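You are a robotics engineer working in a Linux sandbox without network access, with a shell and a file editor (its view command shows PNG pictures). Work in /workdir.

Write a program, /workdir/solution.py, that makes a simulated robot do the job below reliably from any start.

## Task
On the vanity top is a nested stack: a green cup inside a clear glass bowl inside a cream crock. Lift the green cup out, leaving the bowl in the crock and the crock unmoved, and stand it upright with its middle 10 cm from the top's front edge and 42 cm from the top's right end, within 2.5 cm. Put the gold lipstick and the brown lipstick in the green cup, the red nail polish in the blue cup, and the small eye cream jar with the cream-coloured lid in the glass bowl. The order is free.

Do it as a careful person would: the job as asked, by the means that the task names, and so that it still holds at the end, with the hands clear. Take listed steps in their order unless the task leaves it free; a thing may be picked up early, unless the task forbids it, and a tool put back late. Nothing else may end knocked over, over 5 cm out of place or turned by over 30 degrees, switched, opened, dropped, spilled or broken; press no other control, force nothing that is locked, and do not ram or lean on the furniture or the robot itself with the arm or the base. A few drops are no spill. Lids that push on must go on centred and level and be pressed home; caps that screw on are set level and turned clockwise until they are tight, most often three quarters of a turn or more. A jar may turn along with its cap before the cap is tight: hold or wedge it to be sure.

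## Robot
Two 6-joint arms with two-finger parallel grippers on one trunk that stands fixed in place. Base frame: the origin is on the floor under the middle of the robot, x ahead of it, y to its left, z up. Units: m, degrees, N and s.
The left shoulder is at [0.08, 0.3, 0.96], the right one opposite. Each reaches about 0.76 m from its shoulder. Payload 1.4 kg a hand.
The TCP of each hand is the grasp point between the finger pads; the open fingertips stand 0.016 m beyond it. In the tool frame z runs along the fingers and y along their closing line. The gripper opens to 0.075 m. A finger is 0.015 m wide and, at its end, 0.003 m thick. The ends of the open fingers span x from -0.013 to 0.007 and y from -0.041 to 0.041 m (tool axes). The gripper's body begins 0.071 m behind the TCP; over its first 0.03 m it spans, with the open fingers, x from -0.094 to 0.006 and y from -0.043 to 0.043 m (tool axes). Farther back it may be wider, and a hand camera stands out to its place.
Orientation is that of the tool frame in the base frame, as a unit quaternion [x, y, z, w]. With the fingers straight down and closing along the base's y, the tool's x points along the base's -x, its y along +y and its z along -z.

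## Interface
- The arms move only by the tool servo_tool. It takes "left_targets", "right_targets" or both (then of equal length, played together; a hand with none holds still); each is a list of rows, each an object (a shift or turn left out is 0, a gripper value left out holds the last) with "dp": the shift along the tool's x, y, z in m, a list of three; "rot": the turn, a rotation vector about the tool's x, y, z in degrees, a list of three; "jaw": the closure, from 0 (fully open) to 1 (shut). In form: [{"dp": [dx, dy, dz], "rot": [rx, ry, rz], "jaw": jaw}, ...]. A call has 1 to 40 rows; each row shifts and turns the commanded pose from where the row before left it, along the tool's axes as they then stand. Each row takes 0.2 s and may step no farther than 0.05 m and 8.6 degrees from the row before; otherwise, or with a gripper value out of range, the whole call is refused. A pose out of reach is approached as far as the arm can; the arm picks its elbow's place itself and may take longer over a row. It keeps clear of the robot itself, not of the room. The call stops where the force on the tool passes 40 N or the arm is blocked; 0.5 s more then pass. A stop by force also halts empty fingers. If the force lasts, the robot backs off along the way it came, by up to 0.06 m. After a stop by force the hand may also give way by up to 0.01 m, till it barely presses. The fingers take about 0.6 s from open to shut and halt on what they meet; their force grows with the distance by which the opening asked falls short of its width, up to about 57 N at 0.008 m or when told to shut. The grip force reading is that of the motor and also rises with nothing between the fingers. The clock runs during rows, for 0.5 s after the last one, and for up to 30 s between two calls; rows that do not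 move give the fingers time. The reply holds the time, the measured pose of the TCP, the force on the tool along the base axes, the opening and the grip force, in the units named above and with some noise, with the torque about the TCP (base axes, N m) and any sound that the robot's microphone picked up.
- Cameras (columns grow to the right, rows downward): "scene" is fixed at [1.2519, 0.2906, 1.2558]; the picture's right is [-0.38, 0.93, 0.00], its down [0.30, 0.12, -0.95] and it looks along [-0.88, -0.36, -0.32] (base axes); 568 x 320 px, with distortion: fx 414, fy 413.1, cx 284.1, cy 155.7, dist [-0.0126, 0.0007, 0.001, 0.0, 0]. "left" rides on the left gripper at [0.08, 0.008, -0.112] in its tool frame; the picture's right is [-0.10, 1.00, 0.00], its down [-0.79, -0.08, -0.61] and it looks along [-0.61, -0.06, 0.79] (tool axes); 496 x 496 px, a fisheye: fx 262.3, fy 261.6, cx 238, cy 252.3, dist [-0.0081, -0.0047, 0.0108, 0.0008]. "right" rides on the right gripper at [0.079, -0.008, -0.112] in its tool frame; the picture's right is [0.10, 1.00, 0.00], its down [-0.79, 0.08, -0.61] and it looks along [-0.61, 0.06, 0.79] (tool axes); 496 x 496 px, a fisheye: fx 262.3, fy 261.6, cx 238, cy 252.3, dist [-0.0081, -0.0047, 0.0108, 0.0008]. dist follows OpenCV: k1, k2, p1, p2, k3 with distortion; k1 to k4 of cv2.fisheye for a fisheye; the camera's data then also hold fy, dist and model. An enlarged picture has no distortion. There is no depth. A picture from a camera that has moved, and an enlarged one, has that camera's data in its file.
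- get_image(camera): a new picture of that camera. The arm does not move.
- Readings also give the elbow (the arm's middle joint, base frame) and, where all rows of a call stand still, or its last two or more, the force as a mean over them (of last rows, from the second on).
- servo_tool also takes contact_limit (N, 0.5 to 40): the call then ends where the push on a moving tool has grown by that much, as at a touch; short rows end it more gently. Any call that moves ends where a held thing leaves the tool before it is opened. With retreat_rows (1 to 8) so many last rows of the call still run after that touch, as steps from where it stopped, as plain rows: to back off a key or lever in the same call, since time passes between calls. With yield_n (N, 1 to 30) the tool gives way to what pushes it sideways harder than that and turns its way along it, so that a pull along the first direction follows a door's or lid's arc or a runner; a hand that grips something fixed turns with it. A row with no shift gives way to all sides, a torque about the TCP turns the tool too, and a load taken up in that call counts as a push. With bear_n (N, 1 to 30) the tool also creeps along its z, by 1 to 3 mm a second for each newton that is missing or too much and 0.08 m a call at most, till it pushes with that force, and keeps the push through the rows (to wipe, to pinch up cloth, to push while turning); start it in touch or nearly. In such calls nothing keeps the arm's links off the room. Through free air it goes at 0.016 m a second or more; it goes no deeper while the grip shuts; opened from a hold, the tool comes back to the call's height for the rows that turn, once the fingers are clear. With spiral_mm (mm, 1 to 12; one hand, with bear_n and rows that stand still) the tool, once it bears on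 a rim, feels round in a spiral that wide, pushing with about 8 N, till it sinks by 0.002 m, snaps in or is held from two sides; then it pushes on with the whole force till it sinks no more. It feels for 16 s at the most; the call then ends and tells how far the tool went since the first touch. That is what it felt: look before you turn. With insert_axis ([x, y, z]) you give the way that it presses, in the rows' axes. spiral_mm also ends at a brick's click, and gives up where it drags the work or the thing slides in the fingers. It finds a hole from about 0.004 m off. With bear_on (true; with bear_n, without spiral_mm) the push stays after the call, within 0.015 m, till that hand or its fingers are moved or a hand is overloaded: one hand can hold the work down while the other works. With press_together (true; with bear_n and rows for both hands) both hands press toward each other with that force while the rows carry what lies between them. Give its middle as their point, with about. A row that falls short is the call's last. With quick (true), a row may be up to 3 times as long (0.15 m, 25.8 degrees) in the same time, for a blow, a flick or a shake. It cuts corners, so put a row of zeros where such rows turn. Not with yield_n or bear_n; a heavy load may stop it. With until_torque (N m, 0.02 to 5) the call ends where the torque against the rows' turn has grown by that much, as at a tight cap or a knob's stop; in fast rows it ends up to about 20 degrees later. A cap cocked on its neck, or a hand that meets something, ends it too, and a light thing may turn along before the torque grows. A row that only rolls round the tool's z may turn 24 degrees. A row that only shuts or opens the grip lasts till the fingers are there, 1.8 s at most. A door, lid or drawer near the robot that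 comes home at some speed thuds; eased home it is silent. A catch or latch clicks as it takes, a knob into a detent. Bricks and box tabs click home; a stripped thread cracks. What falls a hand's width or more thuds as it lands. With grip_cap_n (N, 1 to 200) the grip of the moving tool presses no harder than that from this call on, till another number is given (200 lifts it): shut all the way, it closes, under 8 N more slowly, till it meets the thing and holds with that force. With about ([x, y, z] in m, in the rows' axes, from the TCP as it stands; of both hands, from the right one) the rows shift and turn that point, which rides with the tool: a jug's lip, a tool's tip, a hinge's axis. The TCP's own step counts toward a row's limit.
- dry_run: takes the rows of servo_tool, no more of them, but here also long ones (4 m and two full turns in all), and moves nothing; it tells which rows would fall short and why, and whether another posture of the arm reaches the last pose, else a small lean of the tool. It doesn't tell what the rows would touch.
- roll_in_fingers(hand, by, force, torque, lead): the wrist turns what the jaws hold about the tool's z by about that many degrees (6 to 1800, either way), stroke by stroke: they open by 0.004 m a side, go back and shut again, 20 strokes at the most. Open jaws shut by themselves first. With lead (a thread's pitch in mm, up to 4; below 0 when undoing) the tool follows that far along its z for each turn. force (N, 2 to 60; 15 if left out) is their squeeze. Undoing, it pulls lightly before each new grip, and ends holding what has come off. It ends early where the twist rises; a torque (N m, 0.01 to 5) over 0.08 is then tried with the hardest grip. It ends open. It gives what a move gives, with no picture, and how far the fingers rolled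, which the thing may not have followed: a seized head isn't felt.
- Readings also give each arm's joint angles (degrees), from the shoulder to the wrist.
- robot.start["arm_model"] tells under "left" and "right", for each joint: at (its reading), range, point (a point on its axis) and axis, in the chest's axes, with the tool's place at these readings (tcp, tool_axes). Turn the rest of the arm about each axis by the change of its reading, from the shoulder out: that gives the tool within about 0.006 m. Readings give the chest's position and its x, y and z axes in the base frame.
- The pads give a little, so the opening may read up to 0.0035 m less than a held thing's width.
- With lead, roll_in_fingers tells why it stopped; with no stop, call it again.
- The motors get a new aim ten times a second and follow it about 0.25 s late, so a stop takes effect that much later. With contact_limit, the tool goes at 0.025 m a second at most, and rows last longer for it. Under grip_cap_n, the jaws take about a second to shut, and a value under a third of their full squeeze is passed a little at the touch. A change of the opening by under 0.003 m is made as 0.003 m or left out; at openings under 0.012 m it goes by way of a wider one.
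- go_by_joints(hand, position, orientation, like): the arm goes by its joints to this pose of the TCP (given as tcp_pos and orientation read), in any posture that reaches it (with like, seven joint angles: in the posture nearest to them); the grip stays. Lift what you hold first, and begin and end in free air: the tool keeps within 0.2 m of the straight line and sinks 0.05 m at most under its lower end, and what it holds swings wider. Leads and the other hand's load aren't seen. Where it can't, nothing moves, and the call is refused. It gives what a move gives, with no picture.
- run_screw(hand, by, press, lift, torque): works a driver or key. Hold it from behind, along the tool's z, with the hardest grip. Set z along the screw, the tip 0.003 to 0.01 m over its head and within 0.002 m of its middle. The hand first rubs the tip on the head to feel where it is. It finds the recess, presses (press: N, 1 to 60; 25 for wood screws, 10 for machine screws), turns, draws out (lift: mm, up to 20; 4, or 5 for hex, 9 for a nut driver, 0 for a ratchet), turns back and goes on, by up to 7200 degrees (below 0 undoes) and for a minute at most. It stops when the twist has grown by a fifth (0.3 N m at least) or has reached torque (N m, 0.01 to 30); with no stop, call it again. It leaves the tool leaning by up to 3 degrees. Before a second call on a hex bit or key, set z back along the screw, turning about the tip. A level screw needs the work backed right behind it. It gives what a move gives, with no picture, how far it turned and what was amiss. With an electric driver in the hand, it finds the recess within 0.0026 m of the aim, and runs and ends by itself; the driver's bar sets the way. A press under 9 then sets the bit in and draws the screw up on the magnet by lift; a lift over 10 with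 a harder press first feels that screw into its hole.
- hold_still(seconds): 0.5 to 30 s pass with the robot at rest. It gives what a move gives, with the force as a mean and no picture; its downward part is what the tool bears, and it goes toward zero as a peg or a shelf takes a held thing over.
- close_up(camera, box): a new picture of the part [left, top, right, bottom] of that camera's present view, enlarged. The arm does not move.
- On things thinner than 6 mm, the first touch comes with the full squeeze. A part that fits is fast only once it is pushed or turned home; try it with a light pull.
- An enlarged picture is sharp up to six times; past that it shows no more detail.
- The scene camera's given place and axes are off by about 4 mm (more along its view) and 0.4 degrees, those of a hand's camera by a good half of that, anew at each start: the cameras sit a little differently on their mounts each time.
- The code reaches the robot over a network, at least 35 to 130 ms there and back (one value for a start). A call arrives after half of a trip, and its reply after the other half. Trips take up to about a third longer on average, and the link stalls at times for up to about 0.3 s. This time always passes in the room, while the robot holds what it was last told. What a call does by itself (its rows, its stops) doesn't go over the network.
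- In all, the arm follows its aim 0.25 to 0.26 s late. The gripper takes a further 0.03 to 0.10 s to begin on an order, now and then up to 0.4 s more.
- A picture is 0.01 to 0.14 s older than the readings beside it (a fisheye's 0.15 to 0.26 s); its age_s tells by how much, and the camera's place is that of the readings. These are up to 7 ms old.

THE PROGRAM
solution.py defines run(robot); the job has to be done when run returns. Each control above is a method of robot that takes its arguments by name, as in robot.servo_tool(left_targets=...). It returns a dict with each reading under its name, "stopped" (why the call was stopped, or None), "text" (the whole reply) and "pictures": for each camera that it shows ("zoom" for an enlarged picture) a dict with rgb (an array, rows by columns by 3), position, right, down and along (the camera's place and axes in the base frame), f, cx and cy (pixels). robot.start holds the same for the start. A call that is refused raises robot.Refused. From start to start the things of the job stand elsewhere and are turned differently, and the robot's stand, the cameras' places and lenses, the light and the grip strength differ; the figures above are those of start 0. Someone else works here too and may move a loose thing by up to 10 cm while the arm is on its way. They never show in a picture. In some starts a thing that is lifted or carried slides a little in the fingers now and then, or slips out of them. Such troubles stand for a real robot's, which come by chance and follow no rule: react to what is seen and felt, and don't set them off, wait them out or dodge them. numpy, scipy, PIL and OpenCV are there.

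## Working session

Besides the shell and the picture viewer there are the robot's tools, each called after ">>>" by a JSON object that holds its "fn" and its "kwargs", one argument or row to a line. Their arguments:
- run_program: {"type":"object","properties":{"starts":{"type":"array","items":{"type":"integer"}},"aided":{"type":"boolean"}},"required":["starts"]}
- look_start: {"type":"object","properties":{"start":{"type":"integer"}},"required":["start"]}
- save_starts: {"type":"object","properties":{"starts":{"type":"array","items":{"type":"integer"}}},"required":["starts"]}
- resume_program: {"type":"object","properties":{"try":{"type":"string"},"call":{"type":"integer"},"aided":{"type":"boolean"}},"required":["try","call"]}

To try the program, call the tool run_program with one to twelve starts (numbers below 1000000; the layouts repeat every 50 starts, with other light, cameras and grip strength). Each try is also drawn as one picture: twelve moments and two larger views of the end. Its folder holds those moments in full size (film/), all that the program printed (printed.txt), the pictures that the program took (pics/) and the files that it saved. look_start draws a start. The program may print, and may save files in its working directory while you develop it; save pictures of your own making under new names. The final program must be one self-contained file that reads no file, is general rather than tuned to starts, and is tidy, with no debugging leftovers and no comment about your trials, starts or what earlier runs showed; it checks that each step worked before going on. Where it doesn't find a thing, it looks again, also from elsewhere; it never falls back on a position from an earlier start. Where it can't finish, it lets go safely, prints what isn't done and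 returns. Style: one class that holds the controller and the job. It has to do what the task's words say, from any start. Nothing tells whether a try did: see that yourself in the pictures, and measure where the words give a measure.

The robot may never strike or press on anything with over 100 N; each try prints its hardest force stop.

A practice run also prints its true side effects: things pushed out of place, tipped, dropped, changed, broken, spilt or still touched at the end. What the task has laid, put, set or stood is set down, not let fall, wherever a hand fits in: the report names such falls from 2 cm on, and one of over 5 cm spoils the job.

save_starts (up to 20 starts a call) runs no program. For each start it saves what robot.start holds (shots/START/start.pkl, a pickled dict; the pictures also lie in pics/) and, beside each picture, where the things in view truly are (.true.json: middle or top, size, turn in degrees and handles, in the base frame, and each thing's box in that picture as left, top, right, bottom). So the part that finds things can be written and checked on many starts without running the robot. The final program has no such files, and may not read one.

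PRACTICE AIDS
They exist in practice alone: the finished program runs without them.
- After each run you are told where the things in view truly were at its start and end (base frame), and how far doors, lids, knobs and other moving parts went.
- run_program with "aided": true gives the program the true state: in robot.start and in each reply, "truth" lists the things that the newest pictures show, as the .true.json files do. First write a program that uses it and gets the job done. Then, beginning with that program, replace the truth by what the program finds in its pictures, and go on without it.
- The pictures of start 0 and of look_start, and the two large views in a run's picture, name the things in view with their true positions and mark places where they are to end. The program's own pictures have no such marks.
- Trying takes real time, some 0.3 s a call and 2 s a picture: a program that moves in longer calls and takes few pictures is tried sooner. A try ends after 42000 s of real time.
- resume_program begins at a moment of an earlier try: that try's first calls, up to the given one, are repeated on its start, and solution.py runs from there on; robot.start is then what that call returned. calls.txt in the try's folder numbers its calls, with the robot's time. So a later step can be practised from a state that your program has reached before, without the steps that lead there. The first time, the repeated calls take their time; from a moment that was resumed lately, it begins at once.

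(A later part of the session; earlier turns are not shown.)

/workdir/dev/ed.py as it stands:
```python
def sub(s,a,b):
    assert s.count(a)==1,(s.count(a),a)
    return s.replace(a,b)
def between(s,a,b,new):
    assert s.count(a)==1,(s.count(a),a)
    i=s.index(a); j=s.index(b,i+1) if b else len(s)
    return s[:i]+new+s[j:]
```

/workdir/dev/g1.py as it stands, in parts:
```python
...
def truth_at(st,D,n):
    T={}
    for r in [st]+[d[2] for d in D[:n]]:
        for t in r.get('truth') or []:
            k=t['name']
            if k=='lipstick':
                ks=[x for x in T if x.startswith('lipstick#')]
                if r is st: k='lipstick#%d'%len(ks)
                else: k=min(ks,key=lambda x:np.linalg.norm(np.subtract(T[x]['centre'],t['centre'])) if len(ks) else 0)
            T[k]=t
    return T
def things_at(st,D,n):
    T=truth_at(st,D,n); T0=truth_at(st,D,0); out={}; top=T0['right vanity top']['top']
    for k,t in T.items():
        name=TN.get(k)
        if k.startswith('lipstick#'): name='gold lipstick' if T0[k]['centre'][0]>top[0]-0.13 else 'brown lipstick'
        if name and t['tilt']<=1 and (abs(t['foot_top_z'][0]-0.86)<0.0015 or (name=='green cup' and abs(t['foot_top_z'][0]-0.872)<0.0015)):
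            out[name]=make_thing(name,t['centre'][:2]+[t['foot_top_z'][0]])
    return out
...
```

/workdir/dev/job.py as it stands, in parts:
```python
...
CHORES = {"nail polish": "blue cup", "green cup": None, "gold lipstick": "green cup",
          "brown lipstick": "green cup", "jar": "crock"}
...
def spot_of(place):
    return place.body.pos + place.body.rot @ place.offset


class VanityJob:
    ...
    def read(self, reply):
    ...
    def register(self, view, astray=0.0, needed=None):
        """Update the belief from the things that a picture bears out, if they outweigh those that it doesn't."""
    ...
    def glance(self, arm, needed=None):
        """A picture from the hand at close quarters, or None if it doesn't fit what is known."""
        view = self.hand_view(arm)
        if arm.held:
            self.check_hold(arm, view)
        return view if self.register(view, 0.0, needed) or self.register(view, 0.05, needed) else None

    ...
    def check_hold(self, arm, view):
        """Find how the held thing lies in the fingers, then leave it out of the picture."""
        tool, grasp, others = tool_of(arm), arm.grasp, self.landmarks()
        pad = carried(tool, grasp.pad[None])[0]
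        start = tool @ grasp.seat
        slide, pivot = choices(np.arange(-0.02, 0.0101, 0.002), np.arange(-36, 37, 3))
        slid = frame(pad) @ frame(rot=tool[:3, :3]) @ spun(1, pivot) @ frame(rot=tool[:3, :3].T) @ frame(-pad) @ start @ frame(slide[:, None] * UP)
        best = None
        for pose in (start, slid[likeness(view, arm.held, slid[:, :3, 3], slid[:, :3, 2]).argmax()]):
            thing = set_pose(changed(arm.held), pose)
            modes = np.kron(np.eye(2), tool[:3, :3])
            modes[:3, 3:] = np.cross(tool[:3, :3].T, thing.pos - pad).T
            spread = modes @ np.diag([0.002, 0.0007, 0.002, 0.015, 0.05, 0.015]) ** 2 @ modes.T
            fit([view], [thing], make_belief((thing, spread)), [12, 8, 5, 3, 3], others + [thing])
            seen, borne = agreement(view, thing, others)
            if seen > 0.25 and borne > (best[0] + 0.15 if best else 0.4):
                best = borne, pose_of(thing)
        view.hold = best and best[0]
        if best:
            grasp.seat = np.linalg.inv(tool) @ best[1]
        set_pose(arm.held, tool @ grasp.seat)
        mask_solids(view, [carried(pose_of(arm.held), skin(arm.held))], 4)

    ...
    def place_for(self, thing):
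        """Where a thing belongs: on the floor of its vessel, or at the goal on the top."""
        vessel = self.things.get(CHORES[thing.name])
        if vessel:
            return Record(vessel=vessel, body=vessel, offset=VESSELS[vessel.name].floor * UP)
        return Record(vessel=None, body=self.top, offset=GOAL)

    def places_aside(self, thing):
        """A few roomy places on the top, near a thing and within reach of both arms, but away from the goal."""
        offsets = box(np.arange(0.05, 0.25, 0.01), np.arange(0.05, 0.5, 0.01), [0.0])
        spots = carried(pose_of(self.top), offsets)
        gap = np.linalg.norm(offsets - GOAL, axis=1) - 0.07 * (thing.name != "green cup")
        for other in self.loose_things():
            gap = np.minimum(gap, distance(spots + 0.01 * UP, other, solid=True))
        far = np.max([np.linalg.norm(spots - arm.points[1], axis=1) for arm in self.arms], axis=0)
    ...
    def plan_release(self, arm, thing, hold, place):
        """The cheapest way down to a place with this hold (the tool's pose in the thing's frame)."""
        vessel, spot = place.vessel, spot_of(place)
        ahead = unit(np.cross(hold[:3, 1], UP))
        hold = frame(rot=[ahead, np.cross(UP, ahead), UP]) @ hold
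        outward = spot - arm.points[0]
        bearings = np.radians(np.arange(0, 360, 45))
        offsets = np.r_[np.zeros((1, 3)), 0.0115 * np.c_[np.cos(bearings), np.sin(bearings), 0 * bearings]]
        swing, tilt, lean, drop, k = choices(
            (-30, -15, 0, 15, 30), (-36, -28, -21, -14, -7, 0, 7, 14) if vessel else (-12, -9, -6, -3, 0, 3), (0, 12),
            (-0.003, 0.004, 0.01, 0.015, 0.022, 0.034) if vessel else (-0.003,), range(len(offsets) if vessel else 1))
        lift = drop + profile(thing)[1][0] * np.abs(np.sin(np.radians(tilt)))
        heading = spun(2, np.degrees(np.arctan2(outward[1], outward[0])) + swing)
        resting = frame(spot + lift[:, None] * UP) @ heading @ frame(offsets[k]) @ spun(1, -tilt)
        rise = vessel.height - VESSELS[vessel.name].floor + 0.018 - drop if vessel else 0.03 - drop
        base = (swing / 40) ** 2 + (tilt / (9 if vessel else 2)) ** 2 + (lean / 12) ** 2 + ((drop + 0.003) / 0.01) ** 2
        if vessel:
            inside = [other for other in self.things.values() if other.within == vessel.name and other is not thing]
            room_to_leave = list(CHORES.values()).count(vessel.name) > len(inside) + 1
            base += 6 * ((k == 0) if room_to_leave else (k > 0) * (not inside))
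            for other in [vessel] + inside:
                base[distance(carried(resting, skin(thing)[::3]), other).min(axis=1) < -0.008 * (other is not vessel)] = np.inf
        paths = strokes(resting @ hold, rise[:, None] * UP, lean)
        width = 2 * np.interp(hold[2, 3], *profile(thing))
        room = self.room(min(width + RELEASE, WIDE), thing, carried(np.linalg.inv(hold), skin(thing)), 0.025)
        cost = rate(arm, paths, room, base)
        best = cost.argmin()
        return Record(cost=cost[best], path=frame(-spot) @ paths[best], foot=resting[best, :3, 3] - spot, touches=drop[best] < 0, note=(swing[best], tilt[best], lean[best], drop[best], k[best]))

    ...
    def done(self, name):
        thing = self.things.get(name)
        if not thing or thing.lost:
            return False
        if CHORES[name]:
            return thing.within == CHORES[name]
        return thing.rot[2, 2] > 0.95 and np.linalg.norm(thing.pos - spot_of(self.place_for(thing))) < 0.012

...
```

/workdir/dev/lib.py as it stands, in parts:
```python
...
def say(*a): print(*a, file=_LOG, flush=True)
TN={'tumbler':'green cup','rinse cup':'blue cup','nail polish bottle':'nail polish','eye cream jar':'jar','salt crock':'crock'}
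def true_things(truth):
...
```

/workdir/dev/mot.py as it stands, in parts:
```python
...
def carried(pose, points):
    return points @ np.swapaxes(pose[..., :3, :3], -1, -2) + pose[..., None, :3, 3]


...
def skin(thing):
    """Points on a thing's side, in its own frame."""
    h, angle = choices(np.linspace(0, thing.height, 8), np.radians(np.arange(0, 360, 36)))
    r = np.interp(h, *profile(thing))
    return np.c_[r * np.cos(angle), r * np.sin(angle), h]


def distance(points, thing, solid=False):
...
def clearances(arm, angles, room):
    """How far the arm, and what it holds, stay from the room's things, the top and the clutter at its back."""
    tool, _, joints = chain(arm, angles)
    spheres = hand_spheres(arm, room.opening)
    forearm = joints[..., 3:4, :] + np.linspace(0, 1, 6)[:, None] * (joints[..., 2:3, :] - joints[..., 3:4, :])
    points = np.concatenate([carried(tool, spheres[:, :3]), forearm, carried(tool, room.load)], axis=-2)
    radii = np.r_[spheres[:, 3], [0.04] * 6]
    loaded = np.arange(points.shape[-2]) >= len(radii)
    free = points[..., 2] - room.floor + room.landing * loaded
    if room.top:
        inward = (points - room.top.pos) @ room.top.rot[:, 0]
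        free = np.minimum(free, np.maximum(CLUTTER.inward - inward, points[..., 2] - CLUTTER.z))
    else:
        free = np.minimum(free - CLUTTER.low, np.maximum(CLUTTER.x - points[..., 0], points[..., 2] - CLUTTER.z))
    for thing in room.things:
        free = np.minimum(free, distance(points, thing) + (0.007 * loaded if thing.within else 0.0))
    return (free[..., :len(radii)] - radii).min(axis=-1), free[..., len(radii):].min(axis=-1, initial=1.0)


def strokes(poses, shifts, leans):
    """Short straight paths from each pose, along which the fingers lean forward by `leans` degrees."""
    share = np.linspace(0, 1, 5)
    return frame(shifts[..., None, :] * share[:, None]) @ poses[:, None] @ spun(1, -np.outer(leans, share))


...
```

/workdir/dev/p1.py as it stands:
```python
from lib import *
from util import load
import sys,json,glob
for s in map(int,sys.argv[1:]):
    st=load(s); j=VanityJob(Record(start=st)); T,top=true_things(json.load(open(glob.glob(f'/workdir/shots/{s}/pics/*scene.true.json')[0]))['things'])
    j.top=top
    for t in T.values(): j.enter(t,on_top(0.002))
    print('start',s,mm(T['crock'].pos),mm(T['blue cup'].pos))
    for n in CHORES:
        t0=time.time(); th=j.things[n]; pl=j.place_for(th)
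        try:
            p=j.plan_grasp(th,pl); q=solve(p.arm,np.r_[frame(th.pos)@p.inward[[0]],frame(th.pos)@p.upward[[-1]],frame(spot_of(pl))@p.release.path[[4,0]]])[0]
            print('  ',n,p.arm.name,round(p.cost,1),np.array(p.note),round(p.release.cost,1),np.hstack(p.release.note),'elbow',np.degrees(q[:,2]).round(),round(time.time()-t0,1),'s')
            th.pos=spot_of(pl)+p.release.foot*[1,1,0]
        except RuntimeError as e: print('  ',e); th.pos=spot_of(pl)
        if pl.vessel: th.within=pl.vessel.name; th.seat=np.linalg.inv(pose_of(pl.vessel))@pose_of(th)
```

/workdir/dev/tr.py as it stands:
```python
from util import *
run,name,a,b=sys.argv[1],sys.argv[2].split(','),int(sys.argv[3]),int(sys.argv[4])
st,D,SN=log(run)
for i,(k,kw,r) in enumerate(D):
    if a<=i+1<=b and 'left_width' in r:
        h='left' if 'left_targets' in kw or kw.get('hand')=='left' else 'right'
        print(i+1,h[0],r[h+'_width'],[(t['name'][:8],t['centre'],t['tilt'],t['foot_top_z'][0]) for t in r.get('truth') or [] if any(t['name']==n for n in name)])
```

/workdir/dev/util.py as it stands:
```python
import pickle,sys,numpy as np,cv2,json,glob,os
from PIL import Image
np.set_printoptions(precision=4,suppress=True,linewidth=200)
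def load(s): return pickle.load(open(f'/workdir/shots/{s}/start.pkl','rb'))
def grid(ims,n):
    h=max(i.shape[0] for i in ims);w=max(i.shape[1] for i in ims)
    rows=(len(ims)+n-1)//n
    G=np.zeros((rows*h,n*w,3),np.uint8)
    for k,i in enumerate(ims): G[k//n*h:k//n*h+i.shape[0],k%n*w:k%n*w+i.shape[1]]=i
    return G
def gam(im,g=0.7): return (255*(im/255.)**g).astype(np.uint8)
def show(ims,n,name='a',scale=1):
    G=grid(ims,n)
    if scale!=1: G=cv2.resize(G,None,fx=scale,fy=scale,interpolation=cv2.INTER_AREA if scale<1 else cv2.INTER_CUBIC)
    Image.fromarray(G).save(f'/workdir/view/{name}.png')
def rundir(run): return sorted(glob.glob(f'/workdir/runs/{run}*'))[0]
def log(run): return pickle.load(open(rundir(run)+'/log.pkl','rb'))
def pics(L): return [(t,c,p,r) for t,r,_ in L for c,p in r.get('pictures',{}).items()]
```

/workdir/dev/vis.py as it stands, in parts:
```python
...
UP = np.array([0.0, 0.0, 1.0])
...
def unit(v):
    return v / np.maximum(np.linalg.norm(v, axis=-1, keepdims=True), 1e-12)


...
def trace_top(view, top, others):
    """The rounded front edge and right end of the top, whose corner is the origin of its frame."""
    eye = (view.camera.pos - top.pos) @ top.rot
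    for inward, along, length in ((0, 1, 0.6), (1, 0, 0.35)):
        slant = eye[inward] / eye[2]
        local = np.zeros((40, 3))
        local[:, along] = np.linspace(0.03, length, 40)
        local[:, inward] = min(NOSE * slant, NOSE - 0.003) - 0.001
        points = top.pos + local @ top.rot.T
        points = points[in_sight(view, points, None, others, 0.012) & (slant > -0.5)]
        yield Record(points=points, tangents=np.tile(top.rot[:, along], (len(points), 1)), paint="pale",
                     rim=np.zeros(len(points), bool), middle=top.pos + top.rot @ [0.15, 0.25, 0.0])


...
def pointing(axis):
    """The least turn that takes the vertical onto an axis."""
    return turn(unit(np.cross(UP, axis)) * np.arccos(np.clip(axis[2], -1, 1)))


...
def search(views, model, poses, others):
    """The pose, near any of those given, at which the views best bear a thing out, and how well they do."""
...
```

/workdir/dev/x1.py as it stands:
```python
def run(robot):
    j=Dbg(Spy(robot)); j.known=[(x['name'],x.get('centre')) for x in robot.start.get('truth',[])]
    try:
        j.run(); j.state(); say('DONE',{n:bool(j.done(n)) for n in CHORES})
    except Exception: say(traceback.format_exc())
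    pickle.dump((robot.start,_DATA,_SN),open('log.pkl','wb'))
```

```bash
cd /workdir/dev && cat > sm.py <<'E'
# summary of runs
from util import *
from g1 import truth_at
import re
for d in sorted(glob.glob(f'/workdir/runs/{sys.argv[1]}*')):
    st,D,SN=pickle.load(open(d+'/log.pkl','rb')); L=open(d+'/log.txt').read()
    print('==',os.path.basename(d),len(D),'calls')
    if st.get('truth'):
        T0=truth_at(st,D,0); T=truth_at(st,D,len(D)); goal=np.array(T0['right vanity top']['top'][:2])+[0.0212,0.1768]
        tr=[];last=None
        for i,(k,kw,r) in enumerate(D):
            for t in r.get('truth') or []:
                if t['name']=='tumbler' and t['foot_top_z'][0]<0.868:
                    e=tuple(np.round((np.array(t['centre'][:2])-goal)*1000).astype(int).tolist())
                    if e!=last: tr.append(f"{i+1}:{e[0]},{e[1]}"+(f"/{t['tilt']}" if t['tilt'] else '')); last=e
        print(' cup-goal',' '.join(tr))
        print(' ',{k[:9]+k[-2:]:(np.round(1000*(np.array(T[k]['centre'])-T0[k]['centre'])[:2]).astype(int).tolist()) for k in ('salt crock','rinse cup')},'tilts',{k[:9]:(T[k]['tilt'],T[k]['foot_top_z'][0]) for k in T if k in('eye cream jar','nail polish bottle') or k.startswith('lipstick#')})
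        m=re.findall(r"MAP .*'green': \[(.*?)\].* goal \[(.*?)\]",L)
        print('  believed cup-goal',[np.round(np.array(eval(a))-eval(b)).tolist() for a,b in m[2:]],'goal err',np.round(np.array(eval(m[-1][1]))-goal*1000))
    for l in L.split('\n'):
        if re.search('MISHAP|DOUBT|FAIL|!!|Trace|Error|PLAN none|False',l) or (l.startswith('account') and "missing []" not in l and "['jar']" not in l): print('   ',l[:170])
    print('  plans',' | '.join(re.sub(r'\s+',' ',l[5:]).replace('. ',' ').rsplit(']',1)[0] for l in L.split('\n') if l.startswith('PLAN')) if len(sys.argv)>2 else '')
E
python sm.py 018; sed -n '/^PLAN green/,/^PLAN gold/p' ../runs/018_start18/log.txt | cut -c1-220
```

```text
== 018_start1 148 calls
 cup-goal 62:-9,2/3 63:-5,1/5 65:-3,0 111:-5,1/3 112:-8,3/7 113:-7,2/5 114:-8,3/7 116:-13,6
  {'salt crocck': [0, 0], 'rinse cupup': [-1, 0]} tilts {'eye cream': (10, 0.875), 'lipstick#': (1, 0.881), 'nail poli': (0, 0.864)}
  believed cup-goal [[4.0, 1.0], [5.0, 0.0], [-3.0, 6.0], [-7.0, 5.0]] goal err [-3. -2.]
    DOUBT ['brown lipstick']
  plans 
== 018_start18 137 calls
 cup-goal 55:-4,1/3 56:-4,3/3 58:-2,3 101:-4,3 102:-6,4 103:-7,4 104:-15,5 105:-14,5
  {'salt crocck': [0, 0], 'rinse cupup': [-3, 0]} tilts {'eye cream': (1, 0.877), 'lipstick#': (1, 0.883), 'nail poli': (0, 0.864)}
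  believed cup-goal [[4.0, 2.0], [5.0, 2.0], [-5.0, 4.0], [-9.0, 3.0]] goal err [-11.  -5.]
  plans 
== 018_start2 144 calls
 cup-goal 52:-4,2/4 54:-5,1/4 55:-3,3/4 56:-2,3/4 57:0,3 107:-2,4 108:-4,5 110:-5,5 111:-8,5 112:-6,4/1 113:-7,4
  {'salt crocck': [0, 0], 'rinse cupup': [-3, 0]} tilts {'eye cream': (6, 0.88), 'lipstick#': (1, 0.884), 'nail poli': (0, 0.864)}
  believed cup-goal [[8.0, 2.0], [6.0, -2.0], [-1.0, -0.0], [-3.0, 1.0]] goal err [-6. -1.]
    look 14 call 49 right  FAIL gold :0.3/0.06  jump [0.0, 0.0, 0.0]
    look 15 call 49 right ROUGH FAIL gold :0.3/0.40  jump [0.0, 0.0, 0.0]
    look 16 call 51 right  FAIL gold :0.2/0.46  jump [0.0, 0.0, 0.0]
  plans 
== 018_start3 139 calls
 cup-goal 56:-5,3/4 57:-6,5/4 58:-5,3/5 60:-2,2 106:-4,2
  {'salt crocck': [0, 0], 'rinse cupup': [-2, 0]} tilts {'eye cream': (2, 0.881), 'lipstick#': (1, 0.881), 'nail poli': (0, 0.864)}
  believed cup-goal [[3.0, -0.0], [3.0, -2.0], [1.0, -1.0], [-0.0, -1.0]] goal err [-7. -4.]
  plans 
PLAN green cup left 18.7 [66.     0.077  8.    10.   ] 0.6 [ 0.     0.     0.    -0.003  0.   ] 1.1 s
  drive 38 r err(tool) [-0.1, 0.5, 0.8] dq [-46.7, -41.4, 41.6, -9.7, -2.3, 95.7] eq [0.01, 0.22, -0.09, 0.06, -0.25, -0.31] load 0.0 F [1.8, 0.4, 2.1]
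  jaws 39 0.075 -> 0.075 0.0
  drive 40 l err(tool) [-0.6, -1.1, -0.7] dq [50.8, 61.8, -38.5, -57.9, 14.8, 12.7] eq [0.1, -0.13, 0.08, -0.02, 0.02, 0.09] load 0.0 F [-3.1, 1.2, 1.1]
look 11 call 41 left  ok crock:0.8/0.82 green:0.5/0.95 blue :0.4/0.68 jar:0.2/0.61 ('green cup', [702.1, -38.2]) jump [3.2, 2.4, -8.2]
  drive 42 l err(tool) [1.0, -0.9, 0.4] dq [-0.2, 6.4, -10.5, 3.5, 0.1, 0.6] eq [0.05, 0.05, 0.14, -0.17, -0.12, -0.12] load 0.0 F [-7.4, 3.7, -1.2]
look 12 call 43 left  ok crock:1.0/0.93 green:0.4/0.89 jar:0.1/0.97 ('green cup', [702.7, -37.2]) jump [1.2, 0.4, -1.6]
 settle 0 [1.0, -0.9, 1.1] [-0.1 -0.2 -0.4]
  drive 44 l err(tool) [0.2, -1.1, 0.9] dq [-0.4, 11.2, -19.7, 8.7, -0.0, 0.0] eq [0.1, 0.52, -0.85, 0.28, 0.12, 0.08] load 0.0 F [-9.8, 4.5, -1.1]
 settle 0 [0.2, -1.1, 0.9] [-0.1 -0.   0. ]
  jaws 45 0.0 -> 0.069 21.7
  drive 46 l err(tool) [29.5, -1.7, 6.0] dq [0.2, -7.0, 8.7, -6.0, 0.9, -0.6] eq [0.11, 1.04, 1.41, 1.55, -0.3, 0.17] load 2.81 F [10.8, -6.2, -1.4]
  drive 47 l err(tool) [-5.9, -0.4, -2.4] dq [0.0, -5.0, 1.4, -5.5, 0.7, -0.9] eq [0.11, -0.38, -0.42, 0.48, 0.24, -0.09] load 2.73 F [8.9, -4.2, 0.1]
 settle 0 [-5.9, -0.4, -2.4] [-0.  -0.3  0.1]
look 13 call 48 left  ok crock:0.5/0.94  jump [0.3, 1.0, -3.8]
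   hold 0.984375 pad [0.9, 79.2] pitch 65.9 y 0.7 centre [707.7, -37.4, 1002.2] w 0.0687
   truth [('tumbler', [0.715, -0.029, 1.002], 12)]
 way 0.6 [ 0.     0.     0.    -0.003  0.   ]
  drive 49 l err(tool) [4.7, -0.5, -1.6] dq [-19.6, -10.4, 25.0, -4.7, -9.8, -2.2] eq [0.01, -0.35, 0.76, 0.43, -0.2, -0.26] load 2.94 F [-7.3, 0.8, -2.4]
look 14 call 50 left  ok crock:0.4/0.96 gold :0.3/1.00  jump [-0.1, -2.0, 2.4]
   hold 0.953125 pad [1.7, 79.4] pitch 67.2 y 1.1 centre [721.0, 176.7, 939.1] w 0.0687
   truth [('tumbler', [0.728, 0.183, 0.938], 1)]
 way 0.6 [ 0.     0.     0.    -0.003  0.   ]
 settle 0 [-0.4, -2.7, -2.3] [ 0.9  1.7 -0.5]
  drive 51 l err(tool) [-4.3, -1.9, -1.1] dq [-0.3, 0.5, 4.8, -7.1, -0.0, 0.7] eq [0.19, -0.2, -0.44, 0.38, 0.15, 0.15] load 2.91 F [2.1, -1.5, 0.2]
look 15 call 52 left  ok crock:0.4/0.93 gold :0.3/1.00  jump [0.3, -1.9, -1.2]
   hold 0.9977111490850673 pad [2.3, 79.4] pitch 67.9 y 1.3 centre [725.3, 174.7, 924.8] w 0.0687
   truth [('tumbler', [0.731, 0.183, 0.925], 3)]
  drive 53 l err(tool) [-0.6, -0.2, -0.3] dq [0.0, 0.0, 0.0, 0.8, 1.0, 0.0] eq [0.03, -0.07, 0.03, -0.03, 0.06, 0.11] load 2.91 F [2.7, -0.9, -1.4]
 settle 1 [-0.8, -0.2, -1.3] [0.1 0.3 1. ]
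  drive 54 l err(tool) [-7.1, -2.1, -2.2] dq [-0.3, 0.7, 1.3, -2.3, -1.2, -0.4] eq [0.21, -0.5, -0.37, 0.33, 0.18, 0.1] load 2.85 F [0.7, -0.7, 0.1]
  drive 55 l err(tool) [-1.0, -0.7, -0.6] dq [-0.2, 0.5, 0.4, -0.3, -0.2, -0.1] eq [-0.05, -0.2, 0.33, -0.39, -0.42, 0.02] load 2.81 F [-1.6, -0.9, -1.2]
 settle 1 [-1.0, -0.7, -0.6] [-0.2 -0.2 -0.3]
  drive 56 l err(tool) [-7.0, 0.2, -2.7] dq [0.0, 0.7, 0.6, -1.1, 0.4, -0.0] eq [0.02, -0.6, -0.29, 0.44, 0.17, 0.02] load 2.81 F [1.3, -0.2, 0.2]
  drive 57 l err(tool) [-1.8, -0.5, 0.3] dq [-0.0, 0.6, 0.3, -0.4, -0.2, -0.0] eq [0.07, -0.04, 0.14, -0.6, 0.07, -0.08] load 0.0 F [0.4, -0.7, 2.7]
  jaws 58 0.075 -> 0.075 0.0
  drive 59 l err(tool) [3.1, 0.6, 2.4] dq [-0.1, -17.6, 10.2, 7.3, -0.1, -0.0] eq [-0.05, 0.39, 0.26, -0.64, -0.0, 0.04] load 0.0 F [5.7, 0.0, -0.1]
  drive 60 l err(tool) [2.8, -8.4, 10.2] dq [6.8, 8.9, -52.2, 50.4, -8.8, -84.8] eq [-0.06, 1.77, -1.17, 0.82, -0.15, 0.08] load 0.0 F [8.7, -0.9, 5.2]
look 16 call 61 left  ok crock:0.8/0.84 green:0.6/0.94 blue :0.3/0.96 gold :0.3/1.00 brown:1.0/0.98 jar:0.5/0.78  jump [0.0, 3.2, 4.0]
   truth [('tumbler', [0.733, 0.187, 0.908], 0)]
MAP {'crock': [701.1, -36.2], 'green': [727.8, 179.9], 'blue ': [556.0, -135.7], 'nail ': [556.3, -137.6], 'gold ': [630.0, 120.0], 'brown': [508.0, -1.6], 'jar': [586.6, 48.2]} goal [724.0, 177.9]
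PLAN gold lipstick left 2.4 [54.     0.061  3.     0.   ] 6.2 [ 0.    7.   12.    0.01  1.  ] 3.7 s
```

```bash
cd /workdir/dev && sed -i "s/{k\[:9\]:(T\[k\]\['tilt'\]/{k[:4]+k[-1]:(T[k]['tilt']/" sm.py; for r in 1 18; do sed -n '/^PLAN brown/,/^PLAN jar/p' ../runs/018_start$r/log.txt | sed -n '/ way/,$p' | cut -c1-200; done; python tr.py 018_start1 "lipstick,tumbler" 106 118 | cut -c1-220;
```

```text
 way 14.1 [0.    7.    0.    0.022 8.   ]
  drive 106 l err(tool) [3.3, -0.5, -2.1] dq [-23.3, 21.4, -47.7, 16.9, 2.9, 1.5] eq [0.14, -0.59, 1.03, 0.17, 0.35, -0.0] load 0.64 F [0.6, -0.7, 1.5]
look 26 call 107 left  ok crock:0.5/0.87 green:0.7/1.00 ('green cup', [698.8, 146.9]) jump [-0.5, -2.3, -0.6]
   hold 0.9667546914641881 pad [0.7, 61.7] pitch 60.1 y -1.0 centre [698.7, 135.5, 1006.4] w 0.02
   truth [('lipstick', [0.697, 0.138, 1.005], 8)]
 way 14.9 [ 0.    14.     0.     0.015  0.   ]
  drive 108 l err(tool) [-0.3, -1.5, -0.4] dq [-1.2, -8.6, 21.0, -20.1, -1.1, -0.5] eq [0.15, -0.05, -0.05, 0.18, 0.03, -0.18] load 0.66 F [6.0, -1.7, 1.0]
 settle 1 [-0.3, -1.5, -0.4] [ 0.2  0.  -0.2]
  drive 109 l err(tool) [-11.5, -1.4, -0.4] dq [-0.2, 1.6, 5.7, -7.4, -0.0, 0.2] eq [0.1, -0.44, -0.29, -1.06, -0.17, -0.06] load 0.39 F [0.9, -1.4, 1.8]
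look 27 call 110 left  ok crock:0.4/0.93 green:0.7/0.93 ('green cup', [698.5, 146.3]) jump [-0.5, -1.2, -1.9]
   hold 0.8003794066823443 pad [0.6, 61.4] pitch 59.1 y -1.1 centre [694.8, 145.9, 983.1] w 0.02
   truth [('lipstick', [0.693, 0.152, 0.921], 27), ('lipstick', [0.69, 0.149, 0.982], 17)]
  drive 111 l err(tool) [-7.3, -1.1, 0.7] dq [-0.0, 0.0, 1.0, 0.7, 0.3, 0.0] eq [0.06, -0.05, -0.48, -0.65, -0.17, 0.06] load 0.24 F [1.7, -0.1, 2.0]
  drive 112 l err(tool) [-1.0, -0.8, 0.2] dq [-0.1, 0.0, 0.5, 0.6, 0.2, -0.1] eq [0.07, -0.05, 0.27, -0.68, -0.08, -0.22] load 0.16 F [-0.4, -0.2, 0.3]
 settle 2 [-1.0, -0.8, 0.2] [ 0.1 -0.5 -0.2]
  drive 113 l err(tool) [-11.2, -0.9, 1.2] dq [-0.1, 1.2, 2.0, -2.8, 0.1, 0.2] eq [0.07, -0.09, -0.79, -0.82, -0.08, -0.03] load 0.0 F [0.6, -0.6, 2.7]
  drive 114 l err(tool) [-4.9, -0.0, 1.0] dq [-0.1, 0.1, 0.8, 0.8, 0.1, 0.0] eq [0.01, 0.03, -0.1, -1.02, 0.05, 0.07] load 0.0 F [0.8, -0.4, 2.1]
  drive 115 l err(tool) [-4.4, -0.9, 1.1] dq [0.0, 0.0, 0.0, 1.2, 0.0, 0.0] eq [0.09, 0.05, -0.07, -1.05, 0.07, 0.18] load 0.0 F [-2.5, 0.2, 0.3]
 settle 2 [-4.4, -0.9, 1.1] [-0.4 -0.9  0.1]
  drive 116 l err(tool) [-6.7, -0.8, 1.4] dq [-0.1, 1.3, 2.1, -2.4, -0.1, -0.2] eq [0.04, 0.05, -0.37, -0.96, -0.17, -0.13] load 0.0 F [-0.8, 0.1, 0.9]
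  drive 117 l err(tool) [-5.5, -0.8, 1.2] dq [-0.0, -0.0, 0.4, 1.0, 0.2, 0.1] eq [0.05, 0.06, -0.39, -0.68, -0.05, 0.17] load 0.0 F [0.2, 0.7, 1.4]
  jaws 118 0.028 -> 0.028 0.0
  drive 119 l err(tool) [-0.3, 0.4, 2.0] dq [0.1, -17.3, 8.6, 8.7, 0.1, 0.0] eq [-0.0, 0.38, -0.26, -0.36, 0.14, -0.01] load 0.0 F [4.3, -0.8, -0.3]
  drive 120 l err(tool) [-0.6, 0.4, 1.3] dq [8.1, 9.7, -59.7, 62.2, 9.6, -67.7] eq [0.03, 0.79, -1.36, 0.57, 0.05, 0.27] load 0.0 F [-4.9, 2.1, -4.6]
  jaws 121 0.075 -> 0.0746 0.2
look 28 call 122 left  ok crock:1.0/0.66 green:0.6/0.82 blue :0.8/0.95 jar:0.5/0.78  jump [-1.6, 1.3, 8.4]
   truth [('tumbler', [0.687, 0.155, 0.908], 0), ('lipstick', [0.679, 0.16, 0.919], 18), ('lipstick', [0.695, 0.149, 0.927], 15)]
  within brown lipstick [3.3, -1.9, 27.0] [3.4, -2.5, 69.9]
MAP {'crock': [672.6, -65.9], 'green': [694.2, 152.8], 'blue ': [519.3, -185.7], 'nail ': [520.3, -184.3], 'gold ': [710.5, 143.6], 'brown': [701.9, 144.5], 'jar': [560.4, 18.2]} goal [697.0, 147.1]
PLAN jar right 1.9 [50.    0.03  3.    0.  ] 5.9 [-15.     0.    12.     0.01   0.  ] 2.3 s
 way 14.4 [-15.      0.     12.      0.015   0.   ]
  drive 96 l err(tool) [0.8, -0.2, 0.6] dq [-27.6, 24.2, -48.0, 11.4, -17.3, -4.6] eq [0.08, -0.05, 0.48, -0.65, 0.27, 0.18] load 0.47 F [0.0, 0.9, 1.4]
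look 26 call 97 left  ok crock:0.5/0.97 green:0.6/0.92 ('green cup', [727.6, 178.1]) jump [0.0, 0.3, 0.5]
   hold 0.9667667104726234 pad [3.0, 60.8] pitch 63.1 y -0.6 centre [732.9, 174.6, 1008.8] w 0.0199
   truth [('lipstick', [0.738, 0.183, 1.009], 13)]
 way 14.4 [-15.      0.     12.      0.015   0.   ]
 settle 0 [-1.6, -0.8, -0.6] [-0.3 -0.1  0.3]
  drive 98 l err(tool) [-1.1, -0.0, 0.3] dq [0.3, 4.0, -4.0, 6.5, 0.7, -2.3] eq [0.04, -0.22, 0.65, -1.02, 0.18, 0.29] load 0.35 F [-5.5, 1.8, -0.7]
look 27 call 99 left  ok crock:0.6/0.96 green:0.7/0.93 ('green cup', [726.9, 178.3]) jump [0.3, 0.7, -0.2]
   hold 0.7411993906327412 pad [2.4, 60.4] pitch 62.6 y -0.7 centre [732.3, 176.4, 972.1] w 0.0199
   truth [('lipstick', [0.726, 0.188, 0.923], 24), ('lipstick', [0.737, 0.186, 0.972], 7)]
 settle 0 [-2.0, 0.5, 1.9] [-0.2 -0.5  0.3]
  drive 100 l err(tool) [-10.3, 1.3, 0.5] dq [0.1, 1.9, -2.0, 3.9, 0.3, -1.2] eq [0.09, -0.16, -0.29, -1.55, 0.25, 0.0] load 0.06 F [-5.4, 1.1, -0.4]
  drive 101 l err(tool) [-4.0, 2.2, 1.9] dq [-0.1, 0.2, 0.3, 1.6, -0.2, -0.0] eq [-0.12, 0.46, -0.71, -0.78, -0.16, -0.02] load 0.0 F [-2.5, 0.4, 1.1]
  drive 102 l err(tool) [-2.2, 0.6, 0.4] dq [0.0, 0.0, 0.0, 1.1, -0.5, 0.0] eq [-0.01, 0.08, -0.19, -0.38, -0.02, -0.09] load 0.0 F [-0.1, -0.3, 0.5]
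 settle 2 [-2.1, 0.6, 1.5] [-0.2 -0.4 -0.5]
  drive 103 l err(tool) [-10.2, 1.3, 1.4] dq [0.3, 2.0, -2.0, 3.5, 1.3, -0.7] eq [0.09, 0.53, -1.73, -0.43, 0.02, -0.19] load 0.0 F [-6.4, 0.9, -0.5]
  drive 104 l err(tool) [0.8, 2.6, 0.2] dq [-0.1, -0.5, 1.7, 0.4, -0.0, 0.2] eq [-0.18, -0.28, 1.07, -1.32, 0.2, 0.3] load 0.0 F [8.2, -1.2, 0.6]
  jaws 105 0.0279 -> 0.0279 0.1
  drive 106 l err(tool) [3.4, 0.7, 2.8] dq [-2.0, -14.8, 5.8, 9.3, -1.7, -1.0] eq [-0.01, 0.49, -0.08, -0.04, 0.02, -0.13] load 0.0 F [7.1, -0.3, 1.6]
  drive 107 l err(tool) [2.2, -0.9, 2.3] dq [11.8, 1.5, -29.2, 28.2, 8.7, -74.2] eq [-0.18, 0.58, -0.56, 0.11, -0.06, 0.09] load 0.0 F [-6.6, 1.5, -4.1]
  jaws 108 0.075 -> 0.0748 0.1
look 28 call 109 left  ok crock:0.9/0.73 green:0.6/0.88 blue :0.3/0.87 jar:0.5/0.69  jump [-1.5, 0.5, 5.9]
   truth [('tumbler', [0.721, 0.189, 0.908], 0), ('lipstick', [0.71, 0.192, 0.919], 17), ('lipstick', [0.729, 0.188, 0.927], 17)]
  within brown lipstick [1.4, 2.2, 27.0] [0.8, -4.0, 69.9]
MAP {'crock': [701.2, -35.9], 'green': [718.5, 181.8], 'blue ': [556.6, -134.6], 'nail ': [556.4, -134.2], 'gold ': [738.3, 175.6], 'brown': [728.6, 180.5], 'jar': [587.6, 47.7]} goal [723.9, 178.2]
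PLAN jar right 2.5 [54.    0.03  1.    0.  ] 11.2 [-15.      7.     12.      0.022   0.   ] 1.9 s
106 l 0.02 [('tumbler', [0.697, 0.149, 0.908], 0, 0.86), ('lipstick', [0.693, 0.151, 0.924], 27, 0.889), ('lipstick', [0.697, 0.138, 1.005], 8, 0.971)]
108 l 0.02 [('tumbler', [0.697, 0.149, 0.908], 0, 0.86), ('lipstick', [0.693, 0.151, 0.924], 27, 0.889), ('lipstick', [0.687, 0.15, 1.005], 15, 0.97)]
109 l 0.02 [('tumbler', [0.697, 0.149, 0.908], 0, 0.86), ('lipstick', [0.693, 0.152, 0.921], 27, 0.886), ('lipstick', [0.69, 0.149, 0.982], 17, 0.947)]
111 l 0.02 [('tumbler', [0.695, 0.15, 0.909], 3, 0.859), ('lipstick', [0.69, 0.153, 0.922], 29, 0.887), ('lipstick', [0.689, 0.15, 0.978], 17, 0.943)]
112 l 0.02 [('tumbler', [0.692, 0.152, 0.911], 7, 0.858), ('lipstick', [0.685, 0.156, 0.922], 33, 0.888), ('lipstick', [0.686, 0.151, 0.972], 16, 0.937)]
113 l 0.02 [('tumbler', [0.693, 0.151, 0.91], 5, 0.859), ('lipstick', [0.686, 0.156, 0.921], 28, 0.886), ('lipstick', [0.69, 0.15, 0.964], 17, 0.929)]
114 l 0.02 [('tumbler', [0.692, 0.152, 0.91], 7, 0.858), ('lipstick', [0.682, 0.158, 0.92], 24, 0.884), ('lipstick', [0.689, 0.151, 0.958], 17, 0.923)]
115 l 0.02 [('tumbler', [0.692, 0.152, 0.911], 7, 0.858), ('lipstick', [0.681, 0.159, 0.919], 23, 0.884), ('lipstick', [0.689, 0.151, 0.958], 17, 0.923)]
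116 l 0.02 [('tumbler', [0.687, 0.155, 0.908], 0, 0.86), ('lipstick', [0.679, 0.161, 0.918], 18, 0.883), ('lipstick', [0.689, 0.15, 0.942], 17, 0.907)]
117 l 0.02 [('tumbler', [0.687, 0.155, 0.908], 1, 0.86), ('lipstick', [0.678, 0.161, 0.918], 18, 0.882), ('lipstick', [0.689, 0.151, 0.941], 17, 0.906)]
118 l 0.028 [('tumbler', [0.687, 0.155, 0.908], 0, 0.86), ('lipstick', [0.679, 0.159, 0.92], 18, 0.884), ('lipstick', [0.695, 0.148, 0.927], 15, 0.893)]
```

```bash
cd /workdir/dev && grep -h "within\|^PLAN [gb]\| way" ../runs/018_start{1,18,2,3}/log.txt | grep -v "green\|nail\|jar" | head -0; for r in 1 18 2 3; do grep "within gold\|within brown" -B2 ../runs/018_start$r/log.txt | cut -c1-170 | grep -v "^--\|^look"; done
```

```text
   truth [('lipstick', [0.693, 0.151, 0.924], 28)]
  within gold lipstick [11.9, -2.9, 27.0] [-29.1, 9.3, 63.0]
   truth [('tumbler', [0.687, 0.155, 0.908], 0), ('lipstick', [0.679, 0.16, 0.919], 18), ('lipstick', [0.695, 0.149, 0.927], 15)]
  within brown lipstick [3.3, -1.9, 27.0] [3.4, -2.5, 69.9]
   truth [('lipstick', [0.727, 0.188, 0.924], 26)]
  within gold lipstick [11.2, -2.8, 27.0] [-29.1, 5.9, 63.4]
   truth [('tumbler', [0.721, 0.189, 0.908], 0), ('lipstick', [0.71, 0.192, 0.919], 17), ('lipstick', [0.729, 0.188, 0.927], 17)]
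  within brown lipstick [1.4, 2.2, 27.0] [0.8, -4.0, 69.9]
   truth [('lipstick', [0.627, 0.083, 0.923], 29)]
  within gold lipstick [11.1, -4.2, 27.0] [-27.5, 11.9, 63.2]
   truth [('tumbler', [0.622, 0.082, 0.908], 0), ('lipstick', [0.613, 0.083, 0.918], 20), ('lipstick', [0.642, 0.079, 0.933], 4)]
  within brown lipstick [6.9, -2.7, 27.0] [17.4, -2.7, 67.7]
   truth [('lipstick', [0.658, 0.115, 0.924], 27)]
  within gold lipstick [10.2, -4.2, 27.0] [-27.5, 7.6, 63.9]
   truth [('tumbler', [0.66, 0.115, 0.908], 0), ('lipstick', [0.653, 0.111, 0.923], 23), ('lipstick', [0.665, 0.127, 0.928], 17)]
  within brown lipstick [12.8, 4.9, 27.0] [-13.9, 2.2, 68.6]
```

```bash
cd /workdir/dev && for r in 3 18; do sed -n '/^PLAN nail/,/^PLAN green/p' ../runs/018_start$r/log.txt | sed -n '/ way/,$p' | grep -v "^MAP\|^PLAN\|within" | tail -n +5| cut -c1-170; python tr.py 018_start$r "nail polish bottle,rinse cup" 27 35 | cut -c1-220; done; python - <<'E'
from util import *
import re
from g1 import truth_at
for d in sorted(glob.glob('/workdir/runs/01[78]*')):
    st,D,SN=pickle.load(open(d+'/log.pkl','rb')); T0=truth_at(st,D,0); goal=np.array(T0['right vanity top']['top'][:2])+[0.0212,0.1768]
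    S=SN[-1][3]; top=S['top']; e=(top.pos+top.rot@[0.1,0.42,0]-S['things']['crock'].pos)[:2]-(goal-T0['salt crock']['centre'][:2])
    S=SN[4][3]; top=S['top']; e2=(top.pos+top.rot@[0.1,0.42,0]-S['things']['crock'].pos)[:2]-(goal-T0['salt crock']['centre'][:2])
    print(d[-12:],(e@top.rot[:2,:2]*1000).round(1),(e2@top.rot[:2,:2]*1000).round(1),np.degrees(np.arctan2(top.rot[1,0],top.rot[0,0])).round(1),(1000*(S['things']['crock'].pos[:2]-T0['salt crock']['centre'][:2])).round())
E
```

```text
   truth [('nail poli', [0.487, -0.178, 0.994], 1)]
 way 7.1 [0.    0.    0.    0.015 0.   ]
  drive 27 r err(tool) [-1.7, -0.3, -2.6] dq [0.0, 0.0, 0.0, -1.1, 1.1, 0.0] eq [-0.02, 0.04, -0.71, 0.36, 0.08, 0.13] load 0.7 F [-4.6, -0.6, -4.1]
  drive 28 r err(tool) [0.7, 0.1, -0.4] dq [-0.3, 0.2, 1.3, -0.9, -1.0, -0.3] eq [0.02, -0.11, 0.11, 0.09, 0.01, 0.02] load 0.71 F [0.9, 1.6, 1.3]
 settle 2 [0.7, 0.1, -0.4] [-0.   0.1 -0. ]
  drive 29 r err(tool) [0.8, -0.7, 0.9] dq [-0.0, -2.7, 14.9, -12.4, -0.0, -0.0] eq [-0.09, 0.23, -0.16, 0.27, 0.0, 0.0] load 0.79 F [5.3, 1.5, 1.5]
look 9 call 30 right  ok crock:0.3/0.80 green:0.2/0.95 blue :0.5/0.98 gold :0.6/1.00 brown:1.0/1.00 jar:0.8/0.91 ('blue cup', [487.8, -187.7]) jump [-0.1, -0.6, -1.0]
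   hold 0.7020838790212321 pad [0.9, 64.4] pitch 7.0 y 1.4 centre [498.4, -184.7, 937.4] w 0.0147
   truth [('nail poli', [0.494, -0.181, 0.942], 2)]
  drive 31 r err(tool) [1.2, -0.2, 0.3] dq [-0.1, -4.5, 5.1, -1.1, -0.1, -0.3] eq [-0.1, 0.07, 0.01, 0.24, -0.18, 0.01] load 0.85 F [4.1, 1.7, 0.2]
 settle 1 [1.2, -0.2, 0.3] [ 0.1  0.4 -0. ]
  drive 32 r err(tool) [-0.9, -0.9, -0.4] dq [0.1, -0.3, 5.7, -5.7, 0.2, -0.0] eq [-0.01, 0.22, -0.49, 0.35, 0.29, 0.02] load 0.85 F [4.2, 1.7, 1.0]
 settle 0 [-0.9, -0.9, -0.4] [-0.3  0.  -0.1]
  drive 33 r err(tool) [0.1, 0.8, -0.3] dq [0.0, 0.0, 5.5, -5.6, -0.3, -0.0] eq [0.13, -0.1, 0.09, -0.04, 0.01, -0.18] load 0.85 F [1.8, 2.3, -0.8]
  jaws 34 0.0227 -> 0.0227 0.2
  drive 35 r err(tool) [1.3, -0.2, 0.9] dq [0.0, -2.5, -23.1, 25.6, 0.0, 0.0] eq [-0.06, -0.33, 0.76, -0.44, -0.11, -0.17] load 0.0 F [-3.4, -2.2, -3.4]
  drive 36 r err(tool) [2.9, 0.9, -0.4] dq [12.8, -17.8, 24.7, -21.6, -13.6, -108.8] eq [-0.49, 0.38, -0.61, 0.66, -0.2, -0.24] load 0.0 F [1.8, 0.0, 0.9]
  jaws 37 0.075 -> 0.0749 0.1
look 10 call 38 right  ok crock:0.7/0.92 green:0.6/0.86 blue :1.0/0.95 gold :0.7/1.00 brown:0.5/0.88 jar:0.5/0.99  jump [0.5, -1.1, 1.2]
   truth [('nail poli', [0.48, -0.185, 0.882], 0), ('rinse cup', [0.493, -0.18, 0.908], 0)]
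27 r 0.0147 [('nail pol', [0.495, -0.18, 0.998], 3, 0.979), ('rinse cu', [0.495, -0.18, 0.908], 0, 0.86)]
28 r 0.0147 [('nail pol', [0.493, -0.179, 0.991], 2, 0.973), ('rinse cu', [0.495, -0.18, 0.908], 0, 0.86)]
29 r 0.0147 [('nail pol', [0.494, -0.181, 0.942], 2, 0.924), ('rinse cu', [0.495, -0.18, 0.908], 0, 0.86)]
31 r 0.0147 [('nail pol', [0.477, -0.185, 0.948], 2, 0.93), ('rinse cu', [0.495, -0.18, 0.908], 0, 0.86)]
32 r 0.0147 [('nail pol', [0.48, -0.186, 0.926], 2, 0.908), ('rinse cu', [0.495, -0.18, 0.908], 0, 0.86)]
33 r 0.0147 [('nail pol', [0.479, -0.186, 0.902], 2, 0.884), ('rinse cu', [0.493, -0.18, 0.908], 0, 0.86)]
34 r 0.0227 [('nail pol', [0.48, -0.186, 0.882], 1, 0.864), ('rinse cu', [0.492, -0.181, 0.908], 1, 0.86)]
35 r 0.0227 [('nail pol', [0.48, -0.185, 0.882], 0, 0.864), ('rinse cu', [0.493, -0.18, 0.908], 0, 0.86)]
   truth [('nail poli', [0.569, -0.124, 0.997], 10)]
 way 8.6 [ 0.     0.    12.     0.015  0.   ]
 settle 0 [1.8, 2.5, -3.3] [-0.2 -0.8  0.3]
  drive 29 r err(tool) [3.2, 1.2, -0.4] dq [-0.4, 7.1, -3.4, 3.0, -0.5, 0.1] eq [0.09, -0.07, 0.17, 0.62, -0.07, 0.22] load 0.76 F [-1.0, -0.8, 0.5]
look 9 call 30 right  ok crock:0.4/0.81 green:0.1/0.91 blue :0.5/0.93 gold :0.6/0.93 brown:1.0/0.97 jar:0.8/0.98 ('blue cup', [560.6, -139.5]) jump [0.4, -0.1, -0.9]
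   hold 0.4921757872199189 pad [0.1, 59.2] pitch 21.7 y -0.9 centre [563.7, -137.8, 943.6] w 0.0146
   truth [('nail poli', [0.565, -0.127, 0.947], 2)]
 settle 0 [0.8, 0.5, 1.0] [-0.1  0.7 -0.1]
  drive 31 r err(tool) [0.3, -0.3, 1.1] dq [-0.0, 1.9, 1.2, -0.8, 0.0, -0.2] eq [-0.06, -0.05, 0.36, -0.31, -0.19, -0.38] load 0.77 F [-4.5, -2.3, -1.7]
 settle 0 [0.3, -0.3, 1.1] [ 0.  -0.   0.4]
  drive 32 r err(tool) [-1.0, 0.1, -2.8] dq [0.1, 3.5, -1.9, 1.4, 0.2, 0.4] eq [0.07, 0.09, -0.84, 0.68, 0.23, 0.14] load 0.77 F [-7.3, -1.8, -3.8]
  jaws 33 0.0226 -> 0.0225 0.1
  drive 34 r err(tool) [-0.3, -1.5, -0.2] dq [-0.0, -6.6, -13.9, 12.5, 0.0, 0.0] eq [-0.16, 0.43, -0.91, 0.51, 0.09, 0.18] load 0.0 F [-4.5, -1.0, -2.8]
  drive 35 r err(tool) [0.6, 1.4, 2.3] dq [11.2, -14.9, 31.0, -6.9, -2.0, -103.2] eq [-0.16, 0.09, 0.32, -0.11, -0.2, -0.06] load 0.0 F [5.5, 3.0, 2.0]
  jaws 36 0.075 -> 0.075 0.1
look 10 call 37 right  ok crock:0.8/0.81 green:0.6/0.95 blue :0.9/1.00 gold :0.7/0.96 brown:1.0/1.00 jar:0.5/0.93  jump [2.5, -3.0, 0.6]
   truth [('nail poli', [0.554, -0.132, 0.882], 0), ('rinse cup', [0.564, -0.127, 0.908], 0)]
27 r 0.0146 [('nail pol', [0.569, -0.124, 0.997], 10, 0.976), ('rinse cu', [0.567, -0.127, 0.908], 0, 0.86)]
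29 r 0.0146 [('nail pol', [0.565, -0.127, 0.947], 2, 0.928), ('rinse cu', [0.567, -0.127, 0.908], 0, 0.86)]
31 r 0.0146 [('nail pol', [0.564, -0.128, 0.923], 0, 0.905), ('rinse cu', [0.567, -0.127, 0.908], 0, 0.86)]
32 r 0.0146 [('nail pol', [0.562, -0.129, 0.904], 3, 0.885), ('rinse cu', [0.567, -0.127, 0.908], 0, 0.86)]
33 r 0.0225 [('nail pol', [0.554, -0.132, 0.882], 0, 0.864), ('rinse cu', [0.564, -0.127, 0.908], 0, 0.86)]
34 r 0.0225 [('nail pol', [0.554, -0.132, 0.882], 0, 0.864), ('rinse cu', [0.564, -0.127, 0.908], 0, 0.86)]
35 r 0.0225 [('nail pol', [0.554, -0.132, 0.882], 0, 0.864), ('rinse cu', [0.564, -0.127, 0.908], 0, 0.86)]
s/017_start0 [-3.8 -1.8] [-4.2 -1.9] -45.4 [-7. -2.]
s/017_start1 [-2.6  0.2] [-3.3 -2. ] -45.5 [ 1. -3.]
/017_start10 [-4.1 -1.7] [-7.1 -3.9] -45.1 [-4. -7.]
s/018_start1 [-1.9 -0.9] [-3.5 -1.9] -45.4 [ 1. -3.]
/018_start18 [-4.3 -0.9] [-5.7 -1.7] -45.3 [ -9. -12.]
s/018_start2 [-5.8  1.5] [-6.2  0.3] -45.3 [-4. -7.]
s/018_start3 [-4.   1.5] [-5.2 -1.5] -45.4 [-5. -8.]
```

```bash
cd /workdir/dev && python - <<'E'
from ed import *
s=open('vis.py').read()
s=sub(s,"NOSE - 0.003) - 0.001","NOSE - 0.003) - 0.0035")
open('vis.py','w').write(s)
s=open('mot.py').read()
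s=sub(s,"""        free = np.minimum(free, distance(points, thing) + (0.007 * loaded if thing.within else 0.0))
""","""        free = np.minimum(free, distance(points, thing) + loaded * bool(thing.within))
""")
open('mot.py','w').write(s)
s=open('job.py').read()
s=sub(s,"borne > (best[0] + 0.15 if best else 0.4)","borne > (best[0] + 0.1 if best else 0.8)")
s=sub(s,"return view if self.register(view, 0.0, needed) or self.register(view, 0.05, needed) else None","return view if self.register(view, 0.0, needed) or needed and self.register(view, 0.05, needed) else None")
s=sub(s,"0.0115 * np.c_","0.013 * np.c_")
s=between(s,"        if vessel:\n            inside","        paths = strokes(resting","""        if vessel:
            inside = [other for other in self.things.values() if other.within == vessel.name and other is not thing]
            if list(CHORES.values()).count(vessel.name) > len(inside) + 1:
                base += 10 * (tilt * offsets[k, 0] > -0.05)
            elif not inside:
                base += 6 * (k > 0)
            base[distance(carried(resting, skin(thing)[::3]), vessel).min(axis=1) < 0] = np.inf
            swept = carried(resting, np.outer(np.linspace(0.005, thing.height, 15), UP))
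            for other in inside:
                base += ((thing.radius + 0.003 - distance(swept, other).min(axis=1)).clip(0) / 0.003) ** 2
""")
s=sub(s,"self.place_for(thing))) < 0.012","self.place_for(thing))) < 0.015")
open('job.py','w').write(s)
s=open('p1.py').read()
s=sub(s,"th.pos=spot_of(pl)+p.release.foot*[1,1,0]","th.pos=spot_of(pl)+p.release.foot*[1,1,0]; R=(p.release.path[0]@np.linalg.inv(p.hold))[:3,:3]; ax=unit(R[:,2]*[1,1,0]); th.rot=pointing(unit(ax*(0.0227-ax@p.release.foot)+0.068*UP)) if n=='gold lipstick' else th.rot; th.pos=spot_of(pl)+0.013*ax*-1 if n=='gold lipstick' and os.environ.get('X') else th.pos; th.rot=pointing(unit(ax*0.035+0.063*UP)) if n=='gold lipstick' and os.environ.get('X') else th.rot")
s=s.replace("import sys","import os,sys")
open('p1.py','w').write(s)
E
./build.sh x1.py; python p1.py 0 10 2 | grep -v "nail\|jar\|green" & X=1 python p1.py 0 10 | grep brown; wait
```

```text
   brown lipstick left 1.6 [54.     0.052  2.     0.   ] 18.5 [0.    7.    0.    0.034 1.   ] elbow [105. 102.  57.  68.] 9.0 s
   brown lipstick left 2.0 [58.     0.052  2.     0.   ] 20.0 [ 0.     7.    12.     0.034  1.   ] elbow [106. 103.  62.  48.] 6.7 s
start 0 [636.0, -99.0, 860.0] [512.0, -192.0, 860.0]
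   gold lipstick left 2.3 [50.     0.061  1.     0.   ] 10.1 [0.    7.    0.    0.022 5.   ] elbow [88. 84. 58. 73.] 6.4 s
   brown lipstick left 2.1 [46.     0.061  2.     0.   ] 6.6 [ 0.    7.   12.    0.01  1.  ] elbow [93. 89. 63. 55.] 8.3 s
start 10 [707.0, -28.0, 860.0] [571.0, -141.0, 860.0]
   gold lipstick left 2.7 [58.     0.061  2.     0.   ] 10.3 [0.    7.    0.    0.022 5.   ] elbow [86. 83. 50. 65.] 3.4 s
   brown lipstick left 2.5 [54.     0.061  2.     0.   ] 8.5 [ 0.    7.   12.    0.01  1.  ] elbow [100.  97.  53.  41.] 6.4 s
start 2 [601.0, -134.0, 860.0] [469.0, -234.0, 860.0]
   gold lipstick left 2.3 [50.     0.061  1.     0.   ] 10.0 [0.    7.    0.    0.022 5.   ] elbow [93. 90. 68. 82.] 7.6 s
   brown lipstick left 2.1 [46.     0.061  1.     0.   ] 6.2 [0.   7.   0.   0.01 1.  ] elbow [92. 88. 44. 66.] 8.9 s
```

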